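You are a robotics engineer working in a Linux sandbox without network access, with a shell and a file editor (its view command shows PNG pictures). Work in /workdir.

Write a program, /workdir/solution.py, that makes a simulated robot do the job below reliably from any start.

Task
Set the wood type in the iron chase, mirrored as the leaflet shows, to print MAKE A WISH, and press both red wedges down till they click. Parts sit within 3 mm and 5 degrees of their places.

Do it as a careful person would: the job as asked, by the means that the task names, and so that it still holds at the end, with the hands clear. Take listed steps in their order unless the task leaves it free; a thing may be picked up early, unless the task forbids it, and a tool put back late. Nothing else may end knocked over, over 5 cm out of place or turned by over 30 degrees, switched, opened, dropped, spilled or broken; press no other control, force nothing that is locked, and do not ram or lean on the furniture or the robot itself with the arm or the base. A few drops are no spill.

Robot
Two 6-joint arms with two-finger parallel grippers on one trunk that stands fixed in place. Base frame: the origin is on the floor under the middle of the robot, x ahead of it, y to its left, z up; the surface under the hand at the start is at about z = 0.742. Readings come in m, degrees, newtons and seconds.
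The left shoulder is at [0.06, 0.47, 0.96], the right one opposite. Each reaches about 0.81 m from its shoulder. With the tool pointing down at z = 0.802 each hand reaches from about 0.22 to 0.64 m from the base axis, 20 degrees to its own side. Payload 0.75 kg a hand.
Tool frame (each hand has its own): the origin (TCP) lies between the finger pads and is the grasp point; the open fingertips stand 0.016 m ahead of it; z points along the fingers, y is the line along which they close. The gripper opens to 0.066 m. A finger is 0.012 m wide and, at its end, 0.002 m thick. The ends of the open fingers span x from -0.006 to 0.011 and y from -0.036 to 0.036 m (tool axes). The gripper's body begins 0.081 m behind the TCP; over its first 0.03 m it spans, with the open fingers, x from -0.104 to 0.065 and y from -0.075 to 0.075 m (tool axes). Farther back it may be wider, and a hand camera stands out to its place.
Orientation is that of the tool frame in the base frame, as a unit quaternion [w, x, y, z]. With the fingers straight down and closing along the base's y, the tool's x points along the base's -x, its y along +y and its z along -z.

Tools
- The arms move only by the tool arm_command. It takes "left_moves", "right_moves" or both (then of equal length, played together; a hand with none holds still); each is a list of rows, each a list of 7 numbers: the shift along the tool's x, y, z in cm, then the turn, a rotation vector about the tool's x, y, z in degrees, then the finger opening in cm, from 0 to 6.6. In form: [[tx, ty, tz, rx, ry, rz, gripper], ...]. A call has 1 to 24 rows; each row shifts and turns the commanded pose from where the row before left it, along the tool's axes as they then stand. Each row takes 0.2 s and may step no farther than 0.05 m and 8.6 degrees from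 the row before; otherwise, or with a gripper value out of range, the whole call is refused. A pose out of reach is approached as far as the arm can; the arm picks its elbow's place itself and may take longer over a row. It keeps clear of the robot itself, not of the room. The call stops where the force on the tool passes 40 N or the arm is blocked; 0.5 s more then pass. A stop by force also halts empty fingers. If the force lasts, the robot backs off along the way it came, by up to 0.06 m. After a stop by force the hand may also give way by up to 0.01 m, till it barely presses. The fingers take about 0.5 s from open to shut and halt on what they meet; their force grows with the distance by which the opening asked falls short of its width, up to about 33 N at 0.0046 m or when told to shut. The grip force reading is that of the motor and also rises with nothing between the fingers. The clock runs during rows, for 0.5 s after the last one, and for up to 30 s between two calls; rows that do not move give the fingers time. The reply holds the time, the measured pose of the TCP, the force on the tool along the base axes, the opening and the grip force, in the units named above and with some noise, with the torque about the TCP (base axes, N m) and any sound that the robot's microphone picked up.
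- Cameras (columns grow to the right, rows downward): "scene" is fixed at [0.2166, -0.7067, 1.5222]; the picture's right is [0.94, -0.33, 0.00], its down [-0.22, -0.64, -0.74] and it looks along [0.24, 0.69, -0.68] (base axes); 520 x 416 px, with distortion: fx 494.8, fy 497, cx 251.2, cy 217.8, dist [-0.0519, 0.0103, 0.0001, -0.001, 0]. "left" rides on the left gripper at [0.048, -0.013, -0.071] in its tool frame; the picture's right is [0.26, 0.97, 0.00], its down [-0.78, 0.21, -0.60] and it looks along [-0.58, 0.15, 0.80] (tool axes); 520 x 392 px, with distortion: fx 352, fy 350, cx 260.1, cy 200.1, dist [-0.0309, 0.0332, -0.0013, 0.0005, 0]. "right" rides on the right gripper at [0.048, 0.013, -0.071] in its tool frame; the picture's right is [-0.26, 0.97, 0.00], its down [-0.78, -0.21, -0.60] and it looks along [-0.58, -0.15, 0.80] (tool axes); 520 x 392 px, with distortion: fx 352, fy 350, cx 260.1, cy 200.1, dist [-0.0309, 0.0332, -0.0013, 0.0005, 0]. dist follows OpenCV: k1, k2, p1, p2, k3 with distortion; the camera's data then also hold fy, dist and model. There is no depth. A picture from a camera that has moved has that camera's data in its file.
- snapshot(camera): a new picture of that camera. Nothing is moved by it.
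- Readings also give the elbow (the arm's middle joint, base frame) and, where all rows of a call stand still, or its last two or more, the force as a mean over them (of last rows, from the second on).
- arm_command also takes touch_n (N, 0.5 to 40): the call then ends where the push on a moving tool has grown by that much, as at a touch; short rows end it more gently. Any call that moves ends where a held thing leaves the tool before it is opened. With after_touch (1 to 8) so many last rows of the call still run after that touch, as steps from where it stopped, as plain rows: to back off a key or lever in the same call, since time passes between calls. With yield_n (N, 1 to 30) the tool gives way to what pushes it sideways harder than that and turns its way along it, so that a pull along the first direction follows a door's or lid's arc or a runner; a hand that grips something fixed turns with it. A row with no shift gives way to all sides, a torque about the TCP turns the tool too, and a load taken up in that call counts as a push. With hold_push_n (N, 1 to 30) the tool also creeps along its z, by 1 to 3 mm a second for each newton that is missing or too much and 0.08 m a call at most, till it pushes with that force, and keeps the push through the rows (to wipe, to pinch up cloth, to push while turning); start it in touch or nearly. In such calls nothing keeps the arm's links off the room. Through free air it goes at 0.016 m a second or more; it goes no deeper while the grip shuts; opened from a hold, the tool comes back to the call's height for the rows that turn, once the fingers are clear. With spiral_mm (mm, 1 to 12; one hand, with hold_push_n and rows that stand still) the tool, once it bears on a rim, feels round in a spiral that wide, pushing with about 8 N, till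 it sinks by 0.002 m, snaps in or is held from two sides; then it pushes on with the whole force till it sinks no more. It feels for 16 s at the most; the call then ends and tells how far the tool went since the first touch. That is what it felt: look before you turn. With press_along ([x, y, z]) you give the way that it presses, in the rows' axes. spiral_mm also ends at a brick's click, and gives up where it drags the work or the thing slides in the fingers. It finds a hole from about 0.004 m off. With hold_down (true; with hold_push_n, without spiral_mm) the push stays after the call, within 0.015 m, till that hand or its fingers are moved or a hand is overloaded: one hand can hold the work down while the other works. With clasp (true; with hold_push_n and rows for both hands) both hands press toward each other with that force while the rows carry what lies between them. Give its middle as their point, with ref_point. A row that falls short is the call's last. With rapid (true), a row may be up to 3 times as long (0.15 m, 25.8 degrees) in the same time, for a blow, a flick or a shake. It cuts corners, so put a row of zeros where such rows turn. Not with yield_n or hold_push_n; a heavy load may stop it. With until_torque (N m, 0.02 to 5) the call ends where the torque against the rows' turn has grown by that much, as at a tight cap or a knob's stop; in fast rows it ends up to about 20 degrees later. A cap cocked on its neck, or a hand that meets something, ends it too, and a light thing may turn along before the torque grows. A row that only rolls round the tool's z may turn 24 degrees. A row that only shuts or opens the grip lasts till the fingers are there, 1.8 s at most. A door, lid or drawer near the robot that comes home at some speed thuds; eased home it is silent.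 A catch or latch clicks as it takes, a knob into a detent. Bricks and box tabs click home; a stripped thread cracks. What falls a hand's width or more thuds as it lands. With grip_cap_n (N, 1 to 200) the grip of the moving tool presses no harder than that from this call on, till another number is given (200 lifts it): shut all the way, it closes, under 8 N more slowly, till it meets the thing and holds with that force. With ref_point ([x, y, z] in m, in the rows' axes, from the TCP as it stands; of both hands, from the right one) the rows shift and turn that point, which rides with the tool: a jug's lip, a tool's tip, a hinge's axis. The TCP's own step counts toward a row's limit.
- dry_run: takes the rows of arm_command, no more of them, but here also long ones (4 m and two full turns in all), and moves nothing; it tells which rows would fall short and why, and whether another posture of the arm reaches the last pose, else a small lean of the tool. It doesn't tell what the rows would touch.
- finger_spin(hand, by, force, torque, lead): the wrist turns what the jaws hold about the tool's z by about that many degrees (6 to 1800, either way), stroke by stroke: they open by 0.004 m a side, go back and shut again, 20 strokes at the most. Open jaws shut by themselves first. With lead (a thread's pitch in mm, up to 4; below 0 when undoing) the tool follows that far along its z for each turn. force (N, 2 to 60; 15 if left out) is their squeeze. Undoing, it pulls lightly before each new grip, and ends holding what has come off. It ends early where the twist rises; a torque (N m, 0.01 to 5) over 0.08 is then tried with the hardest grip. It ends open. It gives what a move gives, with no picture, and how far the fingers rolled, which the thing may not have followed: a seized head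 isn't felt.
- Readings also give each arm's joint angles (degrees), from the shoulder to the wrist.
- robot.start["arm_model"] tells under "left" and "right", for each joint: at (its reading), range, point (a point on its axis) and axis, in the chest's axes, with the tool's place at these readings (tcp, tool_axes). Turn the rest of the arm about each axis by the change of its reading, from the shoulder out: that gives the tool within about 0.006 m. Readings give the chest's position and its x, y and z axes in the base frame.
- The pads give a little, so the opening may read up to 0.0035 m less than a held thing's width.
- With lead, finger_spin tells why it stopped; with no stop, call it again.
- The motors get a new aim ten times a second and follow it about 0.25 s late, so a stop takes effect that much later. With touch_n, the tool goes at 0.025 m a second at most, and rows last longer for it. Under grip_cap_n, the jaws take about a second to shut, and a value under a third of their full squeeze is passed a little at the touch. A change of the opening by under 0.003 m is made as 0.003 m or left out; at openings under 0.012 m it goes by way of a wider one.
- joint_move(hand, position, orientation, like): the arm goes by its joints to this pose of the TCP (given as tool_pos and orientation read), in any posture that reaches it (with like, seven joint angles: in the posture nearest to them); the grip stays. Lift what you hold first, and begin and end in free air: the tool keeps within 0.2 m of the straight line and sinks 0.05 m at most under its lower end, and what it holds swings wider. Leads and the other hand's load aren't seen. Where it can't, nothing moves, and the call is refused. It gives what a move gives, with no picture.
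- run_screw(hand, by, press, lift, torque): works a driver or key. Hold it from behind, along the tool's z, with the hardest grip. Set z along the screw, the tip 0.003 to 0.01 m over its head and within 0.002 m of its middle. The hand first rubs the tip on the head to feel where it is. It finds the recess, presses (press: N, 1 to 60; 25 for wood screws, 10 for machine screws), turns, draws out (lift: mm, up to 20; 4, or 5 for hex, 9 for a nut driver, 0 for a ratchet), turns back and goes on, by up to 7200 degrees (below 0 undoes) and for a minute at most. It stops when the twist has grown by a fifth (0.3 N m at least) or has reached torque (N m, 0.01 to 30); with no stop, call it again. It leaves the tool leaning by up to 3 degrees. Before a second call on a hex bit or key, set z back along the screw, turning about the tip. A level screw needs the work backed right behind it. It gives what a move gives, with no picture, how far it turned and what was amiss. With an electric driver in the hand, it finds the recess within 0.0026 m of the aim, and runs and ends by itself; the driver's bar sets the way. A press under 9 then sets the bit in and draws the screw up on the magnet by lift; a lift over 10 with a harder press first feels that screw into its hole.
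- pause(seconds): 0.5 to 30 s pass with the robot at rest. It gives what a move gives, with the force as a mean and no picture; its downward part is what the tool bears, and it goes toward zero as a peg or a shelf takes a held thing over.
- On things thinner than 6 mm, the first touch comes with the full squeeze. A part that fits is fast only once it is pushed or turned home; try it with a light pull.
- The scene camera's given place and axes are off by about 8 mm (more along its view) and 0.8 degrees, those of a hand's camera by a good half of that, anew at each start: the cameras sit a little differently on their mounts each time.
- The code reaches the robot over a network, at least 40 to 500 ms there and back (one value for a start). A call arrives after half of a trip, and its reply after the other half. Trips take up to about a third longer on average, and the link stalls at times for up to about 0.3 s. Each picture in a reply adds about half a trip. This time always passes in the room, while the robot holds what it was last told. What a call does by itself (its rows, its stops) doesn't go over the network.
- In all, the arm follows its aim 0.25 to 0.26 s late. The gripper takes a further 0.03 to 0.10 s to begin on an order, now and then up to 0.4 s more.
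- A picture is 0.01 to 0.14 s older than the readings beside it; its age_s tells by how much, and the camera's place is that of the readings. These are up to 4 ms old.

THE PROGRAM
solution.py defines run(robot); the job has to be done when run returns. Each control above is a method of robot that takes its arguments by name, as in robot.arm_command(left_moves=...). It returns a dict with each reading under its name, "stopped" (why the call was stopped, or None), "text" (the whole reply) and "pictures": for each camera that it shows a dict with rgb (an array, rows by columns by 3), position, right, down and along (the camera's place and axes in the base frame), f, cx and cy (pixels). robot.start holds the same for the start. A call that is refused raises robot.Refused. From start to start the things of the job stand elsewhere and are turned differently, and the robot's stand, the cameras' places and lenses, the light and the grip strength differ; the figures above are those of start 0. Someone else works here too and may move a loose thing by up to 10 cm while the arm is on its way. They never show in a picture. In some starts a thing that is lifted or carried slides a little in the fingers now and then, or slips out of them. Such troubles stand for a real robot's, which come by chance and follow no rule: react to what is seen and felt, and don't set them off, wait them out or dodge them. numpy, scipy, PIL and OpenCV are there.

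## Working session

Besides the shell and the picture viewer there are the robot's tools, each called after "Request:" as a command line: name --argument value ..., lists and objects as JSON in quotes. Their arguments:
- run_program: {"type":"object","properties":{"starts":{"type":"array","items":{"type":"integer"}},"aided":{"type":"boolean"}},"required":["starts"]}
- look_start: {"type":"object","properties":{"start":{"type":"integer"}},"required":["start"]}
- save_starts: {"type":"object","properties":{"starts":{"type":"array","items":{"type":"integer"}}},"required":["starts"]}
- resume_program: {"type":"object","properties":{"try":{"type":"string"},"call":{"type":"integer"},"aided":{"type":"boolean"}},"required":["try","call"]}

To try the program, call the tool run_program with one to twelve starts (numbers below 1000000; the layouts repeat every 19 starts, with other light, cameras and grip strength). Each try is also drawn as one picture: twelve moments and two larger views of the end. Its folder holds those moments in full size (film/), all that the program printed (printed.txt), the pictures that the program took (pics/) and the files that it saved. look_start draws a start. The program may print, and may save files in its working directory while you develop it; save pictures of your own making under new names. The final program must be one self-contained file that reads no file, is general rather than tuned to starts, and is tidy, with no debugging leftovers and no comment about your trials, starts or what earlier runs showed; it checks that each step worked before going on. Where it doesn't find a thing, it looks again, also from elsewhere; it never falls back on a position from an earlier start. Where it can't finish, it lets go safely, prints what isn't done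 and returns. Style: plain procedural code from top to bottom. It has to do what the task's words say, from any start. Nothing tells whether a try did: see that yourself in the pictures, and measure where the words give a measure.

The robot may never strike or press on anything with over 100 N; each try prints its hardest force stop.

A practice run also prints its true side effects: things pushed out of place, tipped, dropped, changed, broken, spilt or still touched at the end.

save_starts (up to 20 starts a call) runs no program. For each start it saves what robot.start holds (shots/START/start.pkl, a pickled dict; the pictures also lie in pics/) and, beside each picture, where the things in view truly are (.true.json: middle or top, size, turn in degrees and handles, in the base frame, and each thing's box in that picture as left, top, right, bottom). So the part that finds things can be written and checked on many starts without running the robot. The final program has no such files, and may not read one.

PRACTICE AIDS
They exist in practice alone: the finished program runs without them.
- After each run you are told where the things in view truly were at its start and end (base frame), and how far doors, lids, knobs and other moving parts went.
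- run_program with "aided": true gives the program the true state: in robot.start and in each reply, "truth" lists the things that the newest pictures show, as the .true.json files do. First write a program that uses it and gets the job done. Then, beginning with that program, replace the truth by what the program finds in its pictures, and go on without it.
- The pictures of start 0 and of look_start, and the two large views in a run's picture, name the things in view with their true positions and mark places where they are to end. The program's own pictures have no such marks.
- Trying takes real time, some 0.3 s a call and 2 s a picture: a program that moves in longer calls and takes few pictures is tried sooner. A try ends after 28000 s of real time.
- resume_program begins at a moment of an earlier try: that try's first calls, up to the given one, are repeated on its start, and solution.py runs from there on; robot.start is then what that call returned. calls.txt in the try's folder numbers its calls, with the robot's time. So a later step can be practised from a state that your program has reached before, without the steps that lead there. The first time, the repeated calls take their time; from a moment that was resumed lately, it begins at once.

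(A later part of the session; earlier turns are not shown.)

Request:
run_program --starts '[0,1,2,3,4,6,8,13]' --aided true

```text
start 0: the program ran to its end; ended at 1082 s after 588 calls; force stops 0; side effects: none; picture: runs/010_start0/film.png
truly, at the start (base frame, m): letter m block middle [0.508, -0.158, 0.764], turned -17.0 degrees; letter a block middle [0.454, 0.009, 0.764], turned 91.0 degrees; letter k block middle [0.379, -0.254, 0.764], turned -69.0 degrees; letter e block middle [0.403, -0.122, 0.764], turned -15.0 degrees; blank spacer block middle [0.46, -0.306, 0.753], turned 98.0 degrees; letter a block middle [0.519, -0.208, 0.764], turned -85.0 degrees; star block middle [0.321, -0.051, 0.754], turned 21.0 degrees; letter w block middle [0.454, -0.115, 0.764], turned -95.0 degrees; letter i block middle [0.297, -0.271, 0.754], turned -146.0 degrees; letter s block middle [0.519, -0.022, 0.764], turned -91.0 degrees; letter h block middle [0.389, 0.009, 0.764], turned -90.0 degrees; exclamation mark block middle [0.519, -0.084, 0.764], turned 92.0 degrees; red wedge middle [0.324, -0.106, 0.75], turned 74.0 degrees; red wedge middle [0.503, -0.315, 0.75], turned -90.0 degrees; iron chase middle [0.474, 0.185, 0.75], turned -90.0 degrees; type tray middle [0.454, -0.115, 0.75], turned -90.0 degrees
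truly, at the end (base frame, m): letter m block middle [0.504, 0.118, 0.758], turned -90.0 degrees; letter a block middle [0.504, 0.148, 0.758], turned -90.0 degrees; letter k block middle [0.503, 0.175, 0.758], turned -90.0 degrees; letter e block middle [0.503, 0.199, 0.758], turned -90.0 degrees; blank spacer block middle [0.502, 0.216, 0.762], turned -90.0 degrees; letter a block middle [0.503, 0.236, 0.758], turned -90.0 degrees; star block middle [0.446, 0.12, 0.758], turned -90.0 degrees; letter w block middle [0.446, 0.156, 0.758], turned -90.0 degrees; letter i block middle [0.446, 0.181, 0.758], turned 90.0 degrees; letter s block middle [0.446, 0.199, 0.758], turned 90.0 degrees; letter h block middle [0.446, 0.223, 0.758], turned -90.0 degrees; exclamation mark block middle [0.446, 0.243, 0.758], turned -90.0 degrees; red wedge middle [0.503, 0.259, 0.761], turned 90.0 degrees; red wedge middle [0.446, 0.259, 0.761], turned 90.0 degrees; folded blue t-shirt middle [0.419, 0.47, 0.773], turned -89.0 degrees; folded blue t-shirt middle [0.429, 0.474, 0.752], turned -91.0 degrees

start 1: the program ran to its end; ended at 1066 s after 562 calls; force stops 0; side effects: none; picture: runs/010_start1/film.png
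truly, at the start (base frame, m): letter m block middle [0.506, -0.132, 0.764], turned 14.0 degrees; letter a block middle [0.454, 0.009, 0.764], turned 91.0 degrees; letter k block middle [0.319, -0.082, 0.754], turned 174.0 degrees; letter e block middle [0.44, -0.048, 0.764], turned -173.0 degrees; blank spacer block middle [0.388, -0.245, 0.763], turned -94.0 degrees; letter a block middle [0.519, -0.208, 0.764], turned -85.0 degrees; star block middle [0.381, -0.125, 0.764], turned -114.0 degrees; letter w block middle [0.473, -0.305, 0.754], turned -147.0 degrees; letter i block middle [0.37, -0.056, 0.764], turned -14.0 degrees; letter s block middle [0.519, -0.022, 0.764], turned -91.0 degrees; letter h block middle [0.371, 0.104, 0.754], turned 126.0 degrees; exclamation mark block middle [0.519, -0.084, 0.764], turned 92.0 degrees; red wedge middle [0.308, -0.159, 0.75], turned -16.0 degrees; red wedge middle [0.302, -0.238, 0.75], turned 0.0 degrees; type tray middle [0.454, -0.115, 0.75], turned -90.0 degrees; iron chase middle [0.474, 0.185, 0.75], turned -90.0 degrees
truly, at the end (base frame, m): letter m block middle [0.504, 0.119, 0.758], turned -89.0 degrees; letter a block middle [0.503, 0.149, 0.758], turned -89.0 degrees; letter k block middle [0.503, 0.175, 0.758], turned -89.0 degrees; letter e block middle [0.503, 0.199, 0.758], turned -89.0 degrees; blank spacer block middle [0.503, 0.217, 0.757], turned 91.0 degrees; letter a block middle [0.502, 0.237, 0.758], turned -89.0 degrees; letter w block middle [0.446, 0.156, 0.758], turned -89.0 degrees; letter i block middle [0.446, 0.18, 0.758], turned -89.0 degrees; letter s block middle [0.445, 0.198, 0.758], turned -89.0 degrees; letter h block middle [0.445, 0.223, 0.758], turned -89.0 degrees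; exclamation mark block middle [0.445, 0.242, 0.758], turned -89.0 degrees; red wedge middle [0.502, 0.259, 0.761], turned 91.0 degrees; red wedge middle [0.444, 0.257, 0.766], turned 91.0 degrees; folded blue t-shirt middle [0.419, 0.47, 0.773], turned -89.0 degrees; folded blue t-shirt middle [0.429, 0.474, 0.752], turned -91.0 degrees; purple album page middle [0.524, -0.455, 0.756], turned -90.0 degrees

start 2: the program ran to its end; ended at 970 s after 497 calls; force stops 0; side effects: none; picture: runs/010_start2/film.png
truly, at the start (base frame, m): letter m block middle [0.519, -0.046, 0.764], turned -85.0 degrees; letter a block middle [0.454, 0.109, 0.764], turned 91.0 degrees; letter k block middle [0.458, -0.138, 0.764], turned 125.0 degrees; letter e block middle [0.469, -0.014, 0.764], turned -23.0 degrees; blank spacer block middle [0.454, 0.047, 0.763], turned -93.0 degrees; letter a block middle [0.519, -0.108, 0.764], turned -85.0 degrees; star block middle [0.315, -0.073, 0.754], turned -53.0 degrees; letter w block middle [0.32, -0.158, 0.754], turned 26.0 degrees; letter i block middle [0.39, -0.062, 0.764], turned -51.0 degrees; letter s block middle [0.519, 0.078, 0.764], turned -91.0 degrees; letter h block middle [0.389, 0.109, 0.764], turned -90.0 degrees; exclamation mark block middle [0.519, 0.016, 0.764], turned 92.0 degrees; red wedge middle [0.414, -0.204, 0.75], turned 64.0 degrees; red wedge middle [0.328, 0.003, 0.75], turned 162.0 degrees; iron chase middle [0.474, 0.285, 0.75], turned -90.0 degrees; type tray middle [0.454, -0.015, 0.75], turned -90.0 degrees
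truly, at the end (base frame, m): letter m block middle [0.503, 0.219, 0.758], turned -90.0 degrees; letter a block middle [0.503, 0.249, 0.758], turned -90.0 degrees; letter k block middle [0.503, 0.275, 0.758], turned -90.0 degrees; letter e block middle [0.503, 0.299, 0.758], turned -90.0 degrees; blank spacer block middle [0.503, 0.317, 0.757], turned -90.0 degrees; letter a block middle [0.503, 0.337, 0.758], turned -90.0 degrees; star block middle [0.447, 0.22, 0.758], turned -90.0 degrees; letter w block middle [0.446, 0.256, 0.758], turned -90.0 degrees; letter i block middle [0.446, 0.281, 0.758], turned -90.0 degrees; letter s block middle [0.446, 0.299, 0.758], turned -90.0 degrees; letter h block middle [0.446, 0.323, 0.758], turned 90.0 degrees; exclamation mark block middle [0.446, 0.343, 0.758], turned -90.0 degrees; red wedge middle [0.446, 0.359, 0.761], turned -90.0 degrees; red wedge middle [0.503, 0.359, 0.761], turned 91.0 degrees; folded blue t-shirt middle [0.419, 0.57, 0.773], turned -89.0 degrees; iron chase middle [0.475, 0.285, 0.75], turned -90.0 degrees

start 3: the program ran to its end; ended at 1022 s after 558 calls; force stops 0; side effects: none; picture: runs/010_start3/film.png
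truly, at the start (base frame, m): letter m block middle [0.519, -0.196, 0.764], turned -85.0 degrees; letter a block middle [0.454, -0.041, 0.764], turned 91.0 degrees; letter k block middle [0.372, -0.356, 0.754], turned 49.0 degrees; letter e block middle [0.447, -0.357, 0.754], turned 48.0 degrees; blank spacer block middle [0.478, -0.089, 0.763], turned 10.0 degrees; letter a block middle [0.519, -0.258, 0.764], turned -85.0 degrees; star block middle [0.319, -0.156, 0.754], turned 128.0 degrees; letter w block middle [0.416, -0.091, 0.764], turned -66.0 degrees; letter i block middle [0.401, -0.238, 0.764], turned -144.0 degrees; letter s block middle [0.519, -0.072, 0.764], turned -91.0 degrees; letter h block middle [0.315, -0.029, 0.754], turned 140.0 degrees; exclamation mark block middle [0.519, -0.134, 0.764], turned 92.0 degrees; red wedge middle [0.323, -0.265, 0.75], turned -173.0 degrees; red wedge middle [0.405, -0.293, 0.76], turned 163.0 degrees; iron chase middle [0.474, 0.135, 0.75], turned -90.0 degrees; type tray middle [0.454, -0.165, 0.75], turned -90.0 degrees
truly, at the end (base frame, m): letter m block middle [0.503, 0.069, 0.758], turned -90.0 degrees; letter a block middle [0.503, 0.099, 0.758], turned -90.0 degrees; letter k block middle [0.503, 0.125, 0.758], turned -90.0 degrees; letter e block middle [0.503, 0.149, 0.758], turned -90.0 degrees; blank spacer block middle [0.503, 0.167, 0.757], turned 90.0 degrees; letter a block middle [0.503, 0.187, 0.758], turned -90.0 degrees; star block middle [0.446, 0.07, 0.758], turned -90.0 degrees; letter w block middle [0.446, 0.107, 0.758], turned -90.0 degrees; letter i block middle [0.446, 0.131, 0.758], turned 90.0 degrees; letter s block middle [0.446, 0.149, 0.758], turned -90.0 degrees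; letter h block middle [0.446, 0.174, 0.758], turned -90.0 degrees; exclamation mark block middle [0.446, 0.193, 0.758], turned -90.0 degrees; red wedge middle [0.446, 0.209, 0.761], turned -90.0 degrees; red wedge middle [0.503, 0.209, 0.761], turned -90.0 degrees; folded blue t-shirt middle [0.419, 0.42, 0.773], turned -89.0 degrees; folded blue t-shirt middle [0.429, 0.424, 0.752], turned -91.0 degrees

start 4: the program ran to its end; ended at 1284 s after 585 calls; force stops 0; side effects: none; picture: runs/010_start4/film.png
truly, at the start (base frame, m): letter m block middle [0.551, -0.029, 0.764], turned -174.0 degrees; letter a block middle [0.504, 0.109, 0.764], turned 91.0 degrees; letter k block middle [0.346, -0.08, 0.754], turned -67.0 degrees; letter e block middle [0.421, 0.061, 0.764], turned 171.0 degrees; blank spacer block middle [0.478, -0.161, 0.763], turned -78.0 degrees; letter a block middle [0.569, -0.108, 0.764], turned -85.0 degrees; star block middle [0.35, 0.013, 0.754], turned -134.0 degrees; letter w block middle [0.354, -0.154, 0.754], turned -83.0 degrees; letter i block middle [0.456, -0.093, 0.764], turned 18.0 degrees; letter s block middle [0.569, 0.078, 0.764], turned -91.0 degrees; letter h block middle [0.439, 0.109, 0.764], turned -90.0 degrees; exclamation mark block middle [0.569, 0.016, 0.764], turned 92.0 degrees; red wedge middle [0.469, -0.024, 0.76], turned -177.0 degrees; red wedge middle [0.533, -0.197, 0.75], turned 89.0 degrees; type tray middle [0.504, -0.015, 0.75], turned -90.0 degrees; iron chase middle [0.524, 0.285, 0.75], turned -90.0 degrees
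truly, at the end (base frame, m): letter m block middle [0.556, 0.218, 0.758], turned -91.0 degrees; letter a block middle [0.556, 0.248, 0.758], turned -91.0 degrees; letter k block middle [0.556, 0.274, 0.758], turned -91.0 degrees; letter e block middle [0.557, 0.298, 0.758], turned -91.0 degrees; blank spacer block middle [0.557, 0.316, 0.757], turned -91.0 degrees; letter a block middle [0.557, 0.336, 0.758], turned -91.0 degrees; star block middle [0.498, 0.22, 0.758], turned -91.0 degrees; letter w block middle [0.499, 0.257, 0.758], turned -91.0 degrees; letter i block middle [0.499, 0.281, 0.758], turned 89.0 degrees; letter s block middle [0.499, 0.299, 0.758], turned -91.0 degrees; letter h block middle [0.5, 0.324, 0.758], turned -91.0 degrees; exclamation mark block middle [0.5, 0.343, 0.758], turned -91.0 degrees; red wedge middle [0.557, 0.358, 0.761], turned 89.0 degrees; red wedge middle [0.5, 0.359, 0.761], turned -92.0 degrees; folded blue t-shirt middle [0.469, 0.57, 0.773], turned -89.0 degrees; folded blue t-shirt middle [0.479, 0.574, 0.752], turned -91.0 degrees

start 6: the program ran to its end; ended at 1370 s after 663 calls; force stops 1, the hardest at 40 N; side effects: none; picture: runs/010_start6/film.png
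truly, at the start (base frame, m): letter m block middle [0.469, -0.096, 0.764], turned -85.0 degrees; letter a block middle [0.404, 0.059, 0.764], turned 91.0 degrees; letter k block middle [0.369, -0.259, 0.754], turned -68.0 degrees; letter e block middle [0.392, -0.064, 0.764], turned -15.0 degrees; blank spacer block middle [0.336, -0.159, 0.763], turned 168.0 degrees; letter a block middle [0.469, -0.158, 0.764], turned -85.0 degrees; star block middle [0.273, -0.086, 0.754], turned -153.0 degrees; letter w block middle [0.25, -0.166, 0.754], turned -155.0 degrees; letter i block middle [0.435, -0.259, 0.754], turned -26.0 degrees; letter s block middle [0.469, 0.028, 0.764], turned -91.0 degrees; letter h block middle [0.331, 0.05, 0.764], turned 169.0 degrees; exclamation mark block middle [0.469, -0.034, 0.764], turned 92.0 degrees; red wedge middle [0.327, -0.048, 0.76], turned 36.0 degrees; red wedge middle [0.316, -0.254, 0.75], turned -175.0 degrees; type tray middle [0.404, -0.065, 0.75], turned -90.0 degrees; iron chase middle [0.424, 0.235, 0.75], turned -90.0 degrees
truly, at the end (base frame, m): letter m block middle [0.455, 0.168, 0.758], turned -90.0 degrees; letter a block middle [0.455, 0.198, 0.758], turned -90.0 degrees; letter k block middle [0.455, 0.224, 0.758], turned -90.0 degrees; letter e block middle [0.455, 0.248, 0.758], turned -90.0 degrees; blank spacer block middle [0.455, 0.266, 0.757], turned 90.0 degrees; letter a block middle [0.455, 0.286, 0.758], turned -90.0 degrees; star block middle [0.399, 0.169, 0.758], turned -90.0 degrees; letter w block middle [0.398, 0.206, 0.758], turned -90.0 degrees; letter i block middle [0.398, 0.23, 0.758], turned -90.0 degrees; letter s block middle [0.398, 0.248, 0.758], turned -90.0 degrees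; letter h block middle [0.399, 0.273, 0.758], turned -90.0 degrees; exclamation mark block middle [0.398, 0.292, 0.758], turned -90.0 degrees; red wedge middle [0.455, 0.308, 0.761], turned 90.0 degrees; red wedge middle [0.398, 0.308, 0.762], turned 91.0 degrees; folded blue t-shirt middle [0.369, 0.52, 0.773], turned -89.0 degrees; purple album page middle [0.474, -0.405, 0.756], turned -90.0 degrees
Not done: the wedge could not be set

start 8: the program ran to its end; ended at 841 s after 477 calls; force stops 0; side effects: none; picture: runs/010_start8/film.png
truly, at the start (base frame, m): letter m block middle [0.519, -0.046, 0.764], turned -85.0 degrees; letter a block middle [0.454, 0.109, 0.764], turned 91.0 degrees; letter k block middle [0.318, -0.04, 0.754], turned 55.0 degrees; letter e block middle [0.389, 0.047, 0.764], turned 93.0 degrees; blank spacer block middle [0.397, -0.084, 0.763], turned -15.0 degrees; letter a block middle [0.519, -0.108, 0.764], turned -85.0 degrees; star block middle [0.471, -0.212, 0.754], turned -160.0 degrees; letter w block middle [0.316, 0.027, 0.754], turned -143.0 degrees; letter i block middle [0.447, 0.051, 0.764], turned 107.0 degrees; letter s block middle [0.519, 0.078, 0.764], turned -91.0 degrees; letter h block middle [0.376, 0.107, 0.764], turned 123.0 degrees; exclamation mark block middle [0.519, 0.016, 0.764], turned 92.0 degrees; red wedge middle [0.439, -0.088, 0.76], turned -136.0 degrees; red wedge middle [0.394, -0.148, 0.76], turned 160.0 degrees; iron chase middle [0.474, 0.285, 0.75], turned -90.0 degrees; type tray middle [0.454, -0.015, 0.75], turned -90.0 degrees
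truly, at the end (base frame, m): letter m block middle [0.503, 0.219, 0.758], turned -90.0 degrees; letter a block middle [0.503, 0.249, 0.758], turned -90.0 degrees; letter k block middle [0.503, 0.275, 0.758], turned -90.0 degrees; letter e block middle [0.503, 0.299, 0.758], turned -90.0 degrees; blank spacer block middle [0.503, 0.317, 0.757], turned -90.0 degrees; letter a block middle [0.503, 0.337, 0.758], turned -90.0 degrees; star block middle [0.446, 0.22, 0.758], turned -90.0 degrees; letter w block middle [0.446, 0.257, 0.758], turned -90.0 degrees; letter i block middle [0.446, 0.281, 0.758], turned 90.0 degrees; letter s block middle [0.446, 0.299, 0.758], turned -90.0 degrees; letter h block middle [0.446, 0.324, 0.758], turned -90.0 degrees; exclamation mark block middle [0.446, 0.343, 0.758], turned -90.0 degrees; red wedge middle [0.446, 0.359, 0.761], turned -90.0 degrees; red wedge middle [0.503, 0.359, 0.761], turned -90.0 degrees; folded blue t-shirt middle [0.419, 0.57, 0.773], turned -89.0 degrees; iron chase middle [0.475, 0.285, 0.75], turned -90.0 degrees

start 13: the program ran to its end; ended at 962 s after 542 calls; force stops 0; side effects: none; picture: runs/010_start13/film.png
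truly, at the start (base frame, m): letter m block middle [0.569, -0.046, 0.764], turned -85.0 degrees; letter a block middle [0.504, 0.109, 0.764], turned 91.0 degrees; letter k block middle [0.361, -0.142, 0.754], turned 122.0 degrees; letter e block middle [0.515, -0.21, 0.754], turned -122.0 degrees; blank spacer block middle [0.371, 0.064, 0.753], turned -102.0 degrees; letter a block middle [0.569, -0.108, 0.764], turned -85.0 degrees; star block middle [0.439, -0.077, 0.764], turned -86.0 degrees; letter w block middle [0.352, -0.073, 0.754], turned 134.0 degrees; letter i block middle [0.503, -0.102, 0.764], turned -143.0 degrees; letter s block middle [0.569, 0.078, 0.764], turned -91.0 degrees; letter h block middle [0.45, 0.12, 0.764], turned -179.0 degrees; exclamation mark block middle [0.569, 0.016, 0.764], turned 92.0 degrees; red wedge middle [0.539, -0.154, 0.76], turned -85.0 degrees; red wedge middle [0.462, -0.205, 0.75], turned -73.0 degrees; type tray middle [0.504, -0.015, 0.75], turned -90.0 degrees
truly, at the end (base frame, m): letter m block middle [0.555, 0.218, 0.758], turned -90.0 degrees; letter a block middle [0.555, 0.248, 0.758], turned -90.0 degrees; letter k block middle [0.555, 0.275, 0.758], turned -90.0 degrees; letter e block middle [0.555, 0.299, 0.758], turned -90.0 degrees; blank spacer block middle [0.555, 0.317, 0.757], turned 90.0 degrees; letter a block middle [0.556, 0.337, 0.758], turned -90.0 degrees; star block middle [0.498, 0.22, 0.758], turned -90.0 degrees; letter w block middle [0.498, 0.256, 0.758], turned -90.0 degrees; letter i block middle [0.498, 0.281, 0.758], turned 90.0 degrees; letter s block middle [0.498, 0.299, 0.758], turned -90.0 degrees; letter h block middle [0.498, 0.324, 0.758], turned 90.0 degrees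; exclamation mark block middle [0.498, 0.343, 0.758], turned -90.0 degrees; red wedge middle [0.499, 0.359, 0.761], turned 90.0 degrees; red wedge middle [0.556, 0.358, 0.761], turned -90.0 degrees; folded blue t-shirt middle [0.469, 0.57, 0.773], turned -89.0 degrees; folded blue t-shirt middle [0.479, 0.574, 0.752], turned -91.0 degrees
```

```bash
cd /workdir && ls && wc -l src/*.py && cat src/10_*.py src/20_*.py
```

```text
__pycache__
base.py
build.sh
dev.py
ed.py
exp1.py
exp2.py
exp3.py
exp4.py
grid.py
k1.py
k2.py
k3.py
k4.py
k5.py
layouts.py
lib.py
log.txt
mont.py
off.py
pics
runs
shots
solution.py
src
start0
stat.sh
t.py
t1.py
t10.py
t2.py
t3.py
t4.py
t5.py
t6.py
t7.py
t8.py
t9.py
tour.py
tplan.py
v
   90 src/10_geometry.py
  212 src/20_arms.py
  149 src/30_camera.py
  122 src/40_shapes.py
  158 src/50_seeing.py
   92 src/55_finding.py
  207 src/60_planning.py
  151 src/70_looking.py
  235 src/80_handling.py
   14 src/90_main.py
 1430 total
import functools

import cv2
import numpy as np
from scipy.spatial.transform import Rotation

MM = 0.001
MAT = 0.742                     # height of the cutting mat
UP = np.array([0.0, 0.0, 1.0])
DOWN = np.diag([-1.0, 1.0, -1.0, 1.0])


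class Trouble(Exception):
    """A step did not work out."""


# ---------------------------------------------------------------- poses

def shift(x, y, z):
    pose = np.eye(4)
    pose[:3, 3] = x, y, z
    return pose


def turn(axis, degrees):
    """Turns about x, y or z; degrees may be an array."""
    angle = np.radians(degrees)
    i, j = {'x': (1, 2), 'y': (2, 0), 'z': (0, 1)}[axis]
    pose = np.tile(np.eye(4), np.shape(angle) + (1, 1))
    pose[..., i, i] = pose[..., j, j] = np.cos(angle)
    pose[..., j, i] = np.sin(angle)
    pose[..., i, j] = -np.sin(angle)
    return pose


def inverse(pose):
    out = np.array(pose)
    out[..., :3, :3] = np.swapaxes(pose[..., :3, :3], -1, -2)
    out[..., :3, 3] = -np.einsum('...ij,...j->...i', out[..., :3, :3], pose[..., :3, 3])
    return out


def apply(pose, points):
    return points @ np.swapaxes(pose[..., :3, :3], -1, -2) + pose[..., None, :3, 3]


def twist(v):
    """The pose with shift v[:3] and rotation vector v[3:]."""
    pose = shift(*v[:3])
    pose[:3, :3] = cv2.Rodrigues(np.array(v[3:], float))[0]
    return pose


def nudge(pose, v):
    """Shifts a pose by v[:3] and turns it about its own origin by v[3:], along the outer axes."""
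    out = twist(v)
    out[:3, :3] = out[:3, :3] @ pose[:3, :3]
    out[:3, 3] += pose[:3, 3]
    return out


def change(start, end):
    """The nudge that takes start to end."""
    spin = Rotation.from_matrix(end[:3, :3] @ start[:3, :3].T).as_rotvec()
    return np.r_[end[:3, 3] - start[:3, 3], spin]


def apart(a, b):
    """Distance and angle (degrees) between two poses."""
    v = change(a, b)
    return np.linalg.norm(v[:3]), np.degrees(np.linalg.norm(v[3:]))


def lifted(pose, height):
    return shift(0, 0, height) @ pose


def heading(pose):
    return np.degrees(np.arctan2(pose[1, 0], pose[0, 0]))


def hand_pose(position, yaw, pitch=0.0, roll=0.0):
    """Fingers down; a positive pitch raises the camera."""
    return shift(*position) @ turn('z', yaw) @ DOWN @ turn('y', pitch) @ turn('x', roll)


def spread(metres, degrees):
    return np.r_[np.ones(3) * metres, np.radians(np.ones(3) * degrees)]


# ---------------------------------------------------------------- arm model

# Joints: waist, shoulder (from upright), elbow (from straight), forearm roll, wrist pitch, wrist roll.
JOINT_LOW = np.array([-170.0, -20.0, 17.0, -100.0, 14.0, -168.0])
JOINT_HIGH = np.array([170.0, 77.0, 150.0, 100.0, 121.0, 168.0])
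# A joint rests short of its aim (degrees): it sags and rubs with the hand's lever about it (per m).
SAG = np.array([0, 2.28, 1.54, 0, 2.2, 0])
FRICTION = np.array([0.13, 0, 0, 0.18, 0.17, 0.18])
LOAD_FRICTION = np.array([0, 1.57, 1.34, 0, 0, 0])
MOTORS = [0, 1, 3, 4, 5, 6]                                 # their places in the readings
OPEN = 0.066
FINGERTIP = 0.016                                           # ahead of the TCP


def forward(arm, q):
    upper, fore, hand = arm['links']
    return (shift(*arm['shoulder']) @ turn('z', q[0]) @ turn('y', q[1]) @ shift(0, 0, upper)
            @ turn('y', q[2]) @ shift(0, 0, fore) @ turn('z', q[3]) @ turn('y', q[4])
            @ turn('z', q[5]) @ shift(0, 0, hand))


def backward(arm, pose):
    """Joint angles for one or many tool poses; the elbow is straight where a pose is too far."""
    upper, fore, hand = arm['links']
    wrist = pose[..., :3, 3] - hand * pose[..., :3, 2] - arm['shoulder']
    out = np.hypot(wrist[..., 0], wrist[..., 1])
    bend = np.arccos(np.clip((out ** 2 + wrist[..., 2] ** 2 - upper ** 2 - fore ** 2) / (2 * upper * fore), -1, 1))
    lean = np.arctan2(out, wrist[..., 2]) - np.arctan2(fore * np.sin(bend), upper + fore * np.cos(bend))
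    waist = np.arctan2(wrist[..., 1], wrist[..., 0])
    r = turn('y', -np.degrees(lean + bend)) @ turn('z', -np.degrees(waist)) @ pose
    return np.degrees(np.stack([waist, lean, bend, np.arctan2(r[..., 1, 2], r[..., 0, 2]),
                                np.arccos(np.clip(r[..., 2, 2], -1, 1)),
                                np.arctan2(r[..., 2, 1], -r[..., 2, 0])], -1))


def tool_at(arm, q):
    """Where the tool truly is at these joint readings."""
    return arm['base'] @ forward(arm, q + arm['offsets'])


def joints_for(arm, pose):
    return backward(arm, inverse(arm['base']) @ pose) - arm['offsets']


def margin(arm, pose):
    """Degrees left to the nearest joint limit; below zero the pose is out of reach."""
    q = joints_for(arm, pose)
    return np.minimum(q - JOINT_LOW, JOINT_HIGH - q).min(-1)


def read_pose(reply, side):
    w, x, y, z = reply[side + '_orientation']
    pose = shift(*reply[side + '_tool_pos'])
    pose[:3, :3] = Rotation.from_quat([x, y, z, w]).as_matrix()
    return pose


def frame(axes, position):
    pose = shift(*position)
    u, _, v = np.linalg.svd(np.transpose(axes))
    pose[:3, :3] = u @ v
    return pose


def camera_reading(picture):
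    return frame([picture['right'], picture['down'], picture['along']], picture['position'])


def joint_axes(arm, q):
    """The six joints' axes, and the tool's motion for a turn of each (per radian)."""
    pose = forward(arm, q)
    motion = np.transpose([change(pose, forward(arm, q + 1e-3 * e)) for e in np.eye(6)]) / np.radians(1e-3)
    return motion[3:].T, motion


def make_arm(robot, side):
    model = robot.start['arm_model'][side]
    chest = np.array(robot.start['chest position'])
    points = np.array([model['point'][1], model['point'][3], model['point'][5], model['tcp']]) + chest
    start = frame(model['tool_axes'], points[3])
    arm = {'robot': robot, 'side': side, 'shoulder': points[0],
           'links': np.linalg.norm(np.diff(points, axis=0), axis=1), 'base': np.eye(4), 'offsets': np.zeros(6),
           'given mount': inverse(start) @ camera_reading(robot.start['pictures'][side]),
           'sightings': [], 'avoid': [], 'drift': np.zeros(3),
           'aim': None, 'opening': OPEN, 'width': OPEN, 'load': None, 'heard': ''}
    arm['mount'] = arm['given mount']
    arm['q'] = backward(arm, start)
    arm['signs'] = np.sign((joint_axes(arm, arm['q'])[0] * np.array(model['axis'])[MOTORS]).sum(1))
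    arm['zeros'] = arm['q'] - arm['signs'] * np.array(model['at'])[MOTORS]
    return arm


# ---------------------------------------------------------------- moving

def tool(arm):
    return tool_at(arm, arm['q'])


def take_reading(arm, reply):
    """Merges the rounded joint angles with the finer reading of the tool's place."""
    q = arm['signs'] * np.array(reply[arm['side'] + '_joint angles'])[MOTORS] + arm['zeros']
    weights = 1 / spread(0.07 * MM, 0.07)
    system = np.r_[joint_axes(arm, q)[1] * weights[:, None], np.eye(6) / np.radians(0.035)]
    misfit = np.r_[change(forward(arm, q), read_pose(reply, arm['side'])) * weights, np.zeros(6)]
    arm['q'] = q + np.degrees(np.linalg.lstsq(system, misfit, rcond=None)[0])
    arm['width'] = reply[arm['side'] + '_gripper_width']
    arm['heard'] += reply['text']


def aim_for(arm, q, ways=0):
    """The aim that brings the joints to rest at q when they come these ways (-1, 0 or 1)."""
    axes, motion = joint_axes(arm, q)
    lever = motion[2] - np.cross(axes, 0.12 * forward(arm, q)[:3, 2])[:, 2]
    return q + SAG * lever + ways * (FRICTION + LOAD_FRICTION * np.abs(lever))


def command(arm, name, **arguments):
    """Gives a command and takes its readings. A stop or a refusal is a trouble."""
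    try:
        reply = getattr(arm['robot'], name)(**arguments)
    except arm['robot'].Refused as refusal:
        arm['aim'] = None
        raise Trouble(f'the robot refused a move: {refusal}')
    take_reading(arm, reply)
    if reply['stopped'] or 'out of reach' in reply['text']:
        arm['aim'] = None
        raise Trouble(f"the {arm['side']} arm stopped: {reply['stopped'] or 'out of reach'}")


def renew_aim(arm):
    """Rows are relative, so after a stop the robot is first given a pose that is known."""
    aim = forward(arm, aim_for(arm, arm['q']))
    orientation = np.roll(Rotation.from_matrix(aim[:3, :3]).as_quat(), 1)
    command(arm, 'joint_move', hand=arm['side'], position=aim[:3, 3].tolist(), orientation=orientation.tolist())
    arm['aim'] = aim


def play(arm, rows, **options):
    """Plays rows of shifts and turns with the present opening."""
    for first in range(0, len(rows), 24):
        moves = [[*map(float, row), arm['opening'] * 100] for row in rows[first:first + 24]]
        command(arm, 'arm_command', **{arm['side'] + '_moves': moves}, **options)


def send(arm, aims, still=1):
    """Plays a list of joint aims."""
    if arm['aim'] is None:
        renew_aim(arm)
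    rows = []
    for q in aims:
        goal = shift(*arm['drift']) @ forward(arm, q)
        distance, angle = apart(arm['aim'], goal)
        pieces = int(max(distance / 0.049, angle / 8.5)) + 1
        step = change(arm['aim'], goal) / pieces
        for _ in range(pieces):
            axes = arm['aim'][:3, :3]
            rows.append([*(step[:3] @ axes * 100), *np.degrees(step[3:] @ axes)])
            arm['aim'] = nudge(arm['aim'], step)
    play(arm, rows + [np.zeros(6)] * still)


def joint_path(arm, goals, pace):
    """Joint angles, one set a row, along straight lines through the goals."""
    fine, lengths, q0 = [arm['q']], [0.0], arm['q']
    for goal in goals:
        q1 = joints_for(arm, goal)
        p0, p1 = tool_at(arm, q0)[:3, 3], goal[:3, 3]
        count = int(max(np.linalg.norm(p1 - p0) / 0.02, np.abs(q1 - q0).max() / 6)) + 2
        for t in np.arange(1, count + 1) / count:
            pose = tool_at(arm, q0 + t * (q1 - q0))
            pose[:3, 3] = p0 + t * (p1 - p0)
            q = joints_for(arm, pose)
            q[2] = max(q[2], JOINT_LOW[2] - 5)
            q[5] = (q[5] - fine[-1][5] + 180) % 360 - 180 + fine[-1][5]
            distance, angle = apart(forward(arm, fine[-1]), forward(arm, q))
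            lengths.append(lengths[-1] + max(distance / pace, angle / 8.0) + 1e-6)
            fine.append(q)
        q0 = q1
    total = lengths[-1]
    speeds = np.ones(int(np.ceil(total)) + (total > 0.6))
    speeds[[0, -1]] = 0.5
    marks = np.cumsum(speeds) / speeds.sum() * total
    return np.transpose([np.interp(marks, lengths, column) for column in np.transpose(fine)])


def move(arm, *goals, pace=0.04, still=1, learn=0.15):
    """Moves through the goals, aiming each joint ahead by its lag. In free air it learns from the miss."""
    reached, ways, aims = arm['q'].copy(), np.zeros(6), []
    for q in joint_path(arm, goals, pace):
        moving = np.abs(q - reached) > 0.04
        ways[moving] = np.sign(q - reached)[moving]
        reached[moving] = q[moving]
        aims.append(aim_for(arm, q, ways))
    send(arm, aims, still)
    arm['drift'] += still * learn * np.clip(change(tool(arm), goals[-1])[:3], -2.5 * MM, 2.5 * MM)


def settle(arm, goal, tolerance, tries=3):
    """Corrects until the tool is within the tolerance (x, y, z) of the goal, or nearly."""
    for _ in range(tries):
        miss = change(tool(arm), goal)
        note('    settle', miss[:3] * 1000, np.degrees(miss[3:]))
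        if np.linalg.norm(miss[:3] / tolerance) < 1 and np.linalg.norm(miss[3:]) < np.radians(0.8):
            break
        move(arm, nudge(goal, 0.15 * np.clip(miss, -0.003, 0.003)), learn=0.25)
    if apart(tool(arm), goal)[0] > 5 * MM:
        raise Trouble(f"the {arm['side']} hand does not get to its place")


def set_opening(arm, opening):
    arm['opening'] = float(np.clip(opening, 0, OPEN))
    play(arm, [np.zeros(6)] * 2)
```

```bash
cd /workdir && cat src/80_*.py src/90_*.py dev.py
```

```text
# ---------------------------------------------------------------- picking up and putting down

def holding(arm):
    load = arm['load']
    return load is not None and -4.5 * MM < arm['width'] - gripped_width(load['kind'], inverse(load['pose'])) < 3 * MM


def rise(arm, height):
    """Goes straight up, as far as that is within reach."""
    while height > 0.02 and margin(arm, lifted(tool(arm), height)) < -4:
        height -= 0.005
    move(arm, lifted(tool(arm), height), pace=0.012)


def pick(scene, step):
    """Looks at the part from close by and grips it. False if it is not as it was thought to be."""
    arm, part = step['arm'], step['part']
    before = part['pose']

    def grasp():
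        return nudge(part['pose'], np.radians([0, 0, 0, 0, 0, step['skew']])) @ step['grasp']

    take_turn(scene, arm)
    set_opening(arm, step['opening'] + 10 * MM)
    viewpoint = lifted(grasp() @ shift(0, 0, -0.04), 0.012)
    travel(scene, arm, lifted(viewpoint, max(0, -room_under(height_map(scene), viewpoint, arm['opening']))))
    recognise(scene, [look(arm)], before[:3, 3], 0.065)
    if not any(other is part for other in scene['loose']):
        if part['kind'] in missing_kinds(scene):
            search_near(scene, before[:3, 3])
        return False
    goal = grasp()
    if margin(arm, goal) < -2 or room_under(height_map(scene, without=part), goal, step['opening']) < 0:
        note('no longer clear')
        return False
    tips = apply(goal, TIP[None])[0, 2]
    hover = lifted(goal, corners(part['kind'], part['pose'])[:, 2].max() + 9 * MM - tips)
    arm['opening'] = step['opening']
    move(arm, hover, pace=0.015)
    settle(arm, hover, np.array([1.5, 1.5, 3]) * MM)
    move(arm, goal, pace=0.007, learn=0)
    note('  at grasp', change(goal, tool(arm))[:3] * 1000)
    if tool(arm)[2, 3] - goal[2, 3] > 5.5 * MM:
        raise Trouble('the fingers met something on their way down')
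    settle(arm, goal, np.array([3, 3, 2.5]) * MM, tries=1)
    set_opening(arm, 0)
    held = inverse(step['grasp'])
    held[[0, 2], 3] += (inverse(tool(arm)) @ goal)[[0, 2], 3]
    arm['load'] = {'kind': part['kind'], 'pose': held}
    scene['loose'] = [other for other in scene['loose'] if other is not part]
    note('  width', arm['width'] * 1000, gripped_width(part['kind'], step['grasp']) * 1000)
    if not holding(arm):
        raise Trouble('the fingers did not close on the part')
    return True


def check_load(arm):
    """Sees how the part sits in the fingers now."""
    if not holding(arm):
        raise Trouble('the part has left the fingers')
    view, kind = look(arm), arm['load']['kind']
    freedom = np.kron(np.eye(2), view['tool'][:3, :3]) * np.r_[np.array([3, 0.5, 3]) * MM, np.radians([1, 4, 1.5])]
    guesses = [view['tool'] @ nudge(arm['load']['pose'], [x * MM, 0, z * MM, 0, np.radians(angle), 0])
               for angle in ((0, -15, 15) if kind in GLYPHS else (0,)) for z in (0, 5, 10) for x in (0, -5, 5)]
    pose, score, coverage = best_fit([view], kind, guesses, freedom)
    note('  load' if score > CONVINCING - 0.05 else '  load unclear', round(score, 2), round(coverage, 2), change(arm['load']['pose'], inverse(view['tool']) @ pose) * np.repeat([1000, 57.3], 3))
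    if score > CONVINCING - 0.05:
        arm['load']['pose'] = inverse(view['tool']) @ pose
        keep('held', (kind, pose))


def tool_for(arm, place):
    """The tool's pose that brings its load to a place."""
    goal = place @ inverse(arm['load']['pose'])
    if margin(arm, goal) < -4:
        raise Trouble('the place is out of reach with the part held like this')
    return goal


def release(arm, play):
    """Opens a little and rises. Returns the part, at the pose where it was let go."""
    part = {'kind': arm['load']['kind'], 'pose': tool(arm) @ arm['load']['pose']}
    arm['load'] = None
    set_opening(arm, arm['width'] + play)
    rise(arm, 0.035)
    return part


def put_down(scene, arm, place):
    travel(scene, arm, tool_for(arm, lifted(place, 0.014)))
    check_load(arm)
    goal = tool_for(arm, place)
    lowest = room_under(height_map(scene), goal, arm['width'] + 10 * MM)
    move(arm, lifted(goal, 0.008), lifted(goal, max(-3 * MM, -lowest)), pace=0.005, learn=0)
    note('  put', change(goal, tool(arm))[:3] * 1000, lowest * 1000)
    if tool(arm)[2, 3] - goal[2, 3] > 7 * MM:
        raise Trouble('something lies where the part was to be put down')
    part = release(arm, 11 * MM)
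    part['pose'] = shift(*part['pose'][:2, 3] - place[:2, 3], 0) @ place
    scene['loose'].append(part)


def lay_aside(scene, arm):
    """Puts the load on a free spot nearby, lying as it best can."""
    heights, kind = height_map(scene), arm['load']['kind']
    places = resting_places(scene, heights, kind, RESTS, tool(arm)[:2, 3])
    costs = grasp_costs(arm, heights, kind, places, inverse(arm['load']['pose'])[None], (10 * MM,))[0][:, 0]
    costs += distances(places, tool(arm)) + (places[:, 2, 2] < 0.9)
    if costs.min(initial=NEVER) >= NEVER:
        raise Trouble('there is no free spot for the part')
    put_down(scene, arm, places[np.argmin(costs)])


def recover(scene):
    """After a trouble: frees the hands and looks what has become of things."""
    for arm in scene['arms'].values():
        place = tool(arm)[:3, 3]
        if holding(arm):
            lay_aside(scene, arm)
        elif arm['load'] or place[2] < MAT + 0.06:
            arm['load'] = None
            set_opening(arm, max(arm['width'] + 6 * MM, arm['opening']))
            rise(arm, 0.04)
            scene['loose'] = [part for part in scene['loose'] if np.linalg.norm(part['pose'][:3, 3] - place) > 0.04]
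            search_near(scene, np.r_[place[:2], MAT + 0.015])


# ---------------------------------------------------------------- setting the type

def insert(scene, arm, slot):
    """Lowers the load into the channel a little short of its slot, slides it home and lets go."""
    kind, chase = arm['load']['kind'], scene['chase']
    along, across = chase[:3, 0], chase[:3, 1]
    short = shift(*along * (-0.4 * MM if kind == 'wedge' else -4 * MM))
    travel(scene, arm, tool_for(arm, lifted(short @ slot, 0.036)))
    for attempt in range(4):
        check_load(arm)
        entry, home = tool_for(arm, short @ slot), tool_for(arm, slot)
        tips = apply(entry, np.r_[finger_points(arm['width'], -1, [0]), finger_points(arm['width'], 1, [0])])
        spare = max(MM, MAT + SIZES['chase'][2] + 1.5 * MM - tips[:, 2].min())
        hover, low = lifted(entry, CHANNEL_DEPTH + 3.5 * MM), lifted(entry, spare)
        move(arm, hover, pace=0.008)
        settle(arm, hover, np.array([0.8, 2, 2.5]) * MM)
        move(arm, low, pace=0.004, learn=0)
        note('  down', change(entry, tool(arm))[:3] * 1000, np.degrees(change(entry, tool(arm))[3:]), 'spare', round(spare * 1000, 1))
        depth = entry[2, 3] + CHANNEL_DEPTH - tool(arm)[2, 3]
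        if -3 * MM < depth < 3.5 * MM:
            wiggle = [nudge(low, np.r_[(along * a + across * b - UP * 4) * MM, 0, 0, np.radians(c)])
                      for a, b, c in ((2, 1, 1), (-2, 1, -1), (2, -1, -1), (-2, -1, 1), (0, 0, 0))]
            move(arm, *wiggle, low, pace=0.003, learn=0)
            depth = entry[2, 3] + CHANNEL_DEPTH - tool(arm)[2, 3]
            note('  wiggled', change(entry, tool(arm))[:3] * 1000)
        if depth > 3 * MM:
            break
        move(arm, lifted(hover, 0.012), pace=0.008, learn=0)
    else:
        raise Trouble('the part does not go into the channel')
    if kind != 'wedge':
        move(arm, shift(*along * 3 * MM) @ lifted(home, spare), pace=0.003, learn=0)
        note('  slid', change(home, tool(arm))[:3] * 1000)
    release(arm, 9 * MM)


def seen_in_slot(views, kind, slot):
    """How far a part is from its slot (along the row, upward, and turned), or None if it is not seen there."""
    axes, kind = np.kron(np.eye(2), slot[:3, :3]), 'wedge top' if kind == 'wedge' else kind
    freedom = axes * np.r_[np.array([3, 0.5, 2]) * MM, np.radians([0.5, 3, 1])]
    guesses = [slot @ shift(x * MM, 0, z * MM) for z in (0, 5, 10) for x in (0, -4)]
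    pose, score, _ = best_fit(views, kind, guesses, freedom)
    note('  in slot', kind, round(score, 2), change(slot, pose) * np.repeat([1000, 57.3], 3))
    keep('slot', (kind, pose))
    return pose if score > CONVINCING - 0.1 else None


def clicked(arm):
    return 'snap' in arm['heard'] or 'click' in arm['heard']


def press(scene, place, forces):
    """Presses on a part's top with the closed fingertips, harder each time, until it clicks."""
    arm = scene['arms']['left']
    poses = np.array([hand_pose(place, heading(scene['chase']) + yaw, pitch) @ shift(*-TIP)
                      for pitch in (0, 5, -5, 10, -10, 20, -20) for yaw in (0, 180)])
    goal = poses[np.argmax(margin(arm, poses) > 3)]
    arm['opening'] = 4 * MM
    travel(scene, arm, lifted(goal, 8 * MM))
    settle(arm, lifted(goal, 8 * MM), np.array([2, 1.2, 3]) * MM)
    move(arm, goal, pace=0.004, learn=0)
    for force in forces:
        play(arm, [np.zeros(6)] * 10, hold_push_n=force, press_along=(-goal[2, :3]).tolist())
        note('  pressed', force, change(goal, tool(arm))[:3] * 1000)
        if clicked(arm):
            break
    arm['aim'] = None
    play(arm, [np.r_[goal[2, :3] * 1.5, 0, 0, 0]] * 5)
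    note('  off', change(goal, tool(arm))[:3] * 1000)


def fill_slot(scene, row, index):
    kind, searches = ROWS[row][1][index], 0
    for _ in range(12):
        step = None
        try:
            for part in scene['loose']:
                if kind == part['kind'] == 'wedge' and not part.get('checked'):
                    check_taper(scene, part)
            step = best_step(scene, kind, slot_pose(scene, row, index))
            if step is None:
                searches += 1
                if searches > 2:
                    break
                search_everywhere(scene)
                continue
            note('STEP', kind, step['arm']['side'], 'final' * int(step['final']), round(step['cost'], 1), step['skew'], step['part']['pose'][:3, 3] * 1000, '->', step['to'][:3, 3] * 1000)
            if not pick(scene, step):
                continue
            if not step['final']:
                put_down(scene, step['arm'], step['to'])
                continue
            step['arm']['heard'] = ''
            insert(scene, step['arm'], step['to'])
            slot = slot_pose(scene, row, index)
            pose = seen_in_slot([look(step['arm'])], kind, slot)
            scene['set'].append({'kind': kind, 'pose': slot if pose is None else pose})
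            if kind == 'wedge' and not clicked(step['arm']):
                press(scene, scene['set'][-1]['pose'][:3, 3] + UP * 15 * MM, (10, 17, 24, 30, 30))
            return
        except Trouble as trouble:
            note('TROUBLE', trouble)
            if step and 'out of reach' in str(trouble):
                step['arm']['avoid'].append((step['to'] if step['arm']['load'] else step['part']['pose']) @ step['grasp'])
            recover(scene)
    raise Trouble(f'the {kind} could not be set')


def run(robot):
    scene = {'arms': {side: make_arm(robot, side) for side in ('left', 'right')}, 'loose': [], 'set': []}
    keep('scene', scene)
    try:
        survey(scene)
        note([(p['kind'], round(p['support'], 2)) for p in scene['loose']])
        for row, index in [(row, index) for row in (0, 1) for index in range(6)] + [(0, 6), (1, 6)]:
            fill_slot(scene, row, index)
    except Trouble as trouble:
        print('Not done:', trouble)
    for arm in scene['arms'].values():
        park(scene, arm)

# ---- development recorder
import pickle as _pickle, time as _time, traceback as _tb, copy as _copy
np.set_printoptions(precision=1,suppress=True,linewidth=170,legacy='1.25')
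REC={'calls':[],'notes':[]}
_log=open('log.txt','w');_S={}
def note(*a):
    print(f"[{len(REC['calls'])}]",*a,file=_log,flush=True)
def _snap():
    sc=_S['scene'];return _copy.deepcopy({**sc,'arms':{s:{k:v for k,v in a.items() if k not in('robot','heard','sightings')} for s,a in sc['arms'].items()}})
def keep(tag,x):
    if tag=='scene': _S['scene']=x;return
    REC['notes'].append((len(REC['calls']),tag,x))
    if tag=='view' and 'scene' in _S: REC['notes'].append((len(REC['calls']),'scene',_snap()))
def _strip(r):
    r=dict(r)
    if 'pictures' in r: r['pictures']={c:{k:v for k,v in p.items() if k!='rgb'} for c,p in r['pictures'].items()}
    return r
class _Rec:
    def __init__(s,r): s._r=r;s.start=r.start;s.Refused=r.Refused;REC['start']=_strip(r.start)
    def __getattr__(s,n):
        def f(**k):
            try: r=getattr(s._r,n)(**k)
            except s._r.Refused as e:
                note('REFUSED',n,e);raise
            REC['calls'].append((n,k,_strip(r)))
            ex=[l for l in r['text'].split('\n') if not l.startswith(('left_','right_','t:','chest','left joints','right joints','taken'))]
            if r['stopped'] or ex: note('   >>',n,r['stopped'],ex)
            return r
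        return f
_run=run
def run(robot):
    t=_time.time();c=_time.process_time()
    try: _run(_Rec(robot))
    except Exception:
        note(_tb.format_exc());raise
    finally:
        note('real',round(_time.time()-t),'cpu',round(_time.process_time()-c))
        if 'scene' in _S: REC['notes'].append((len(REC['calls']),'scene',_snap()))
        _pickle.dump(REC,open('rec.pkl','wb'))
```

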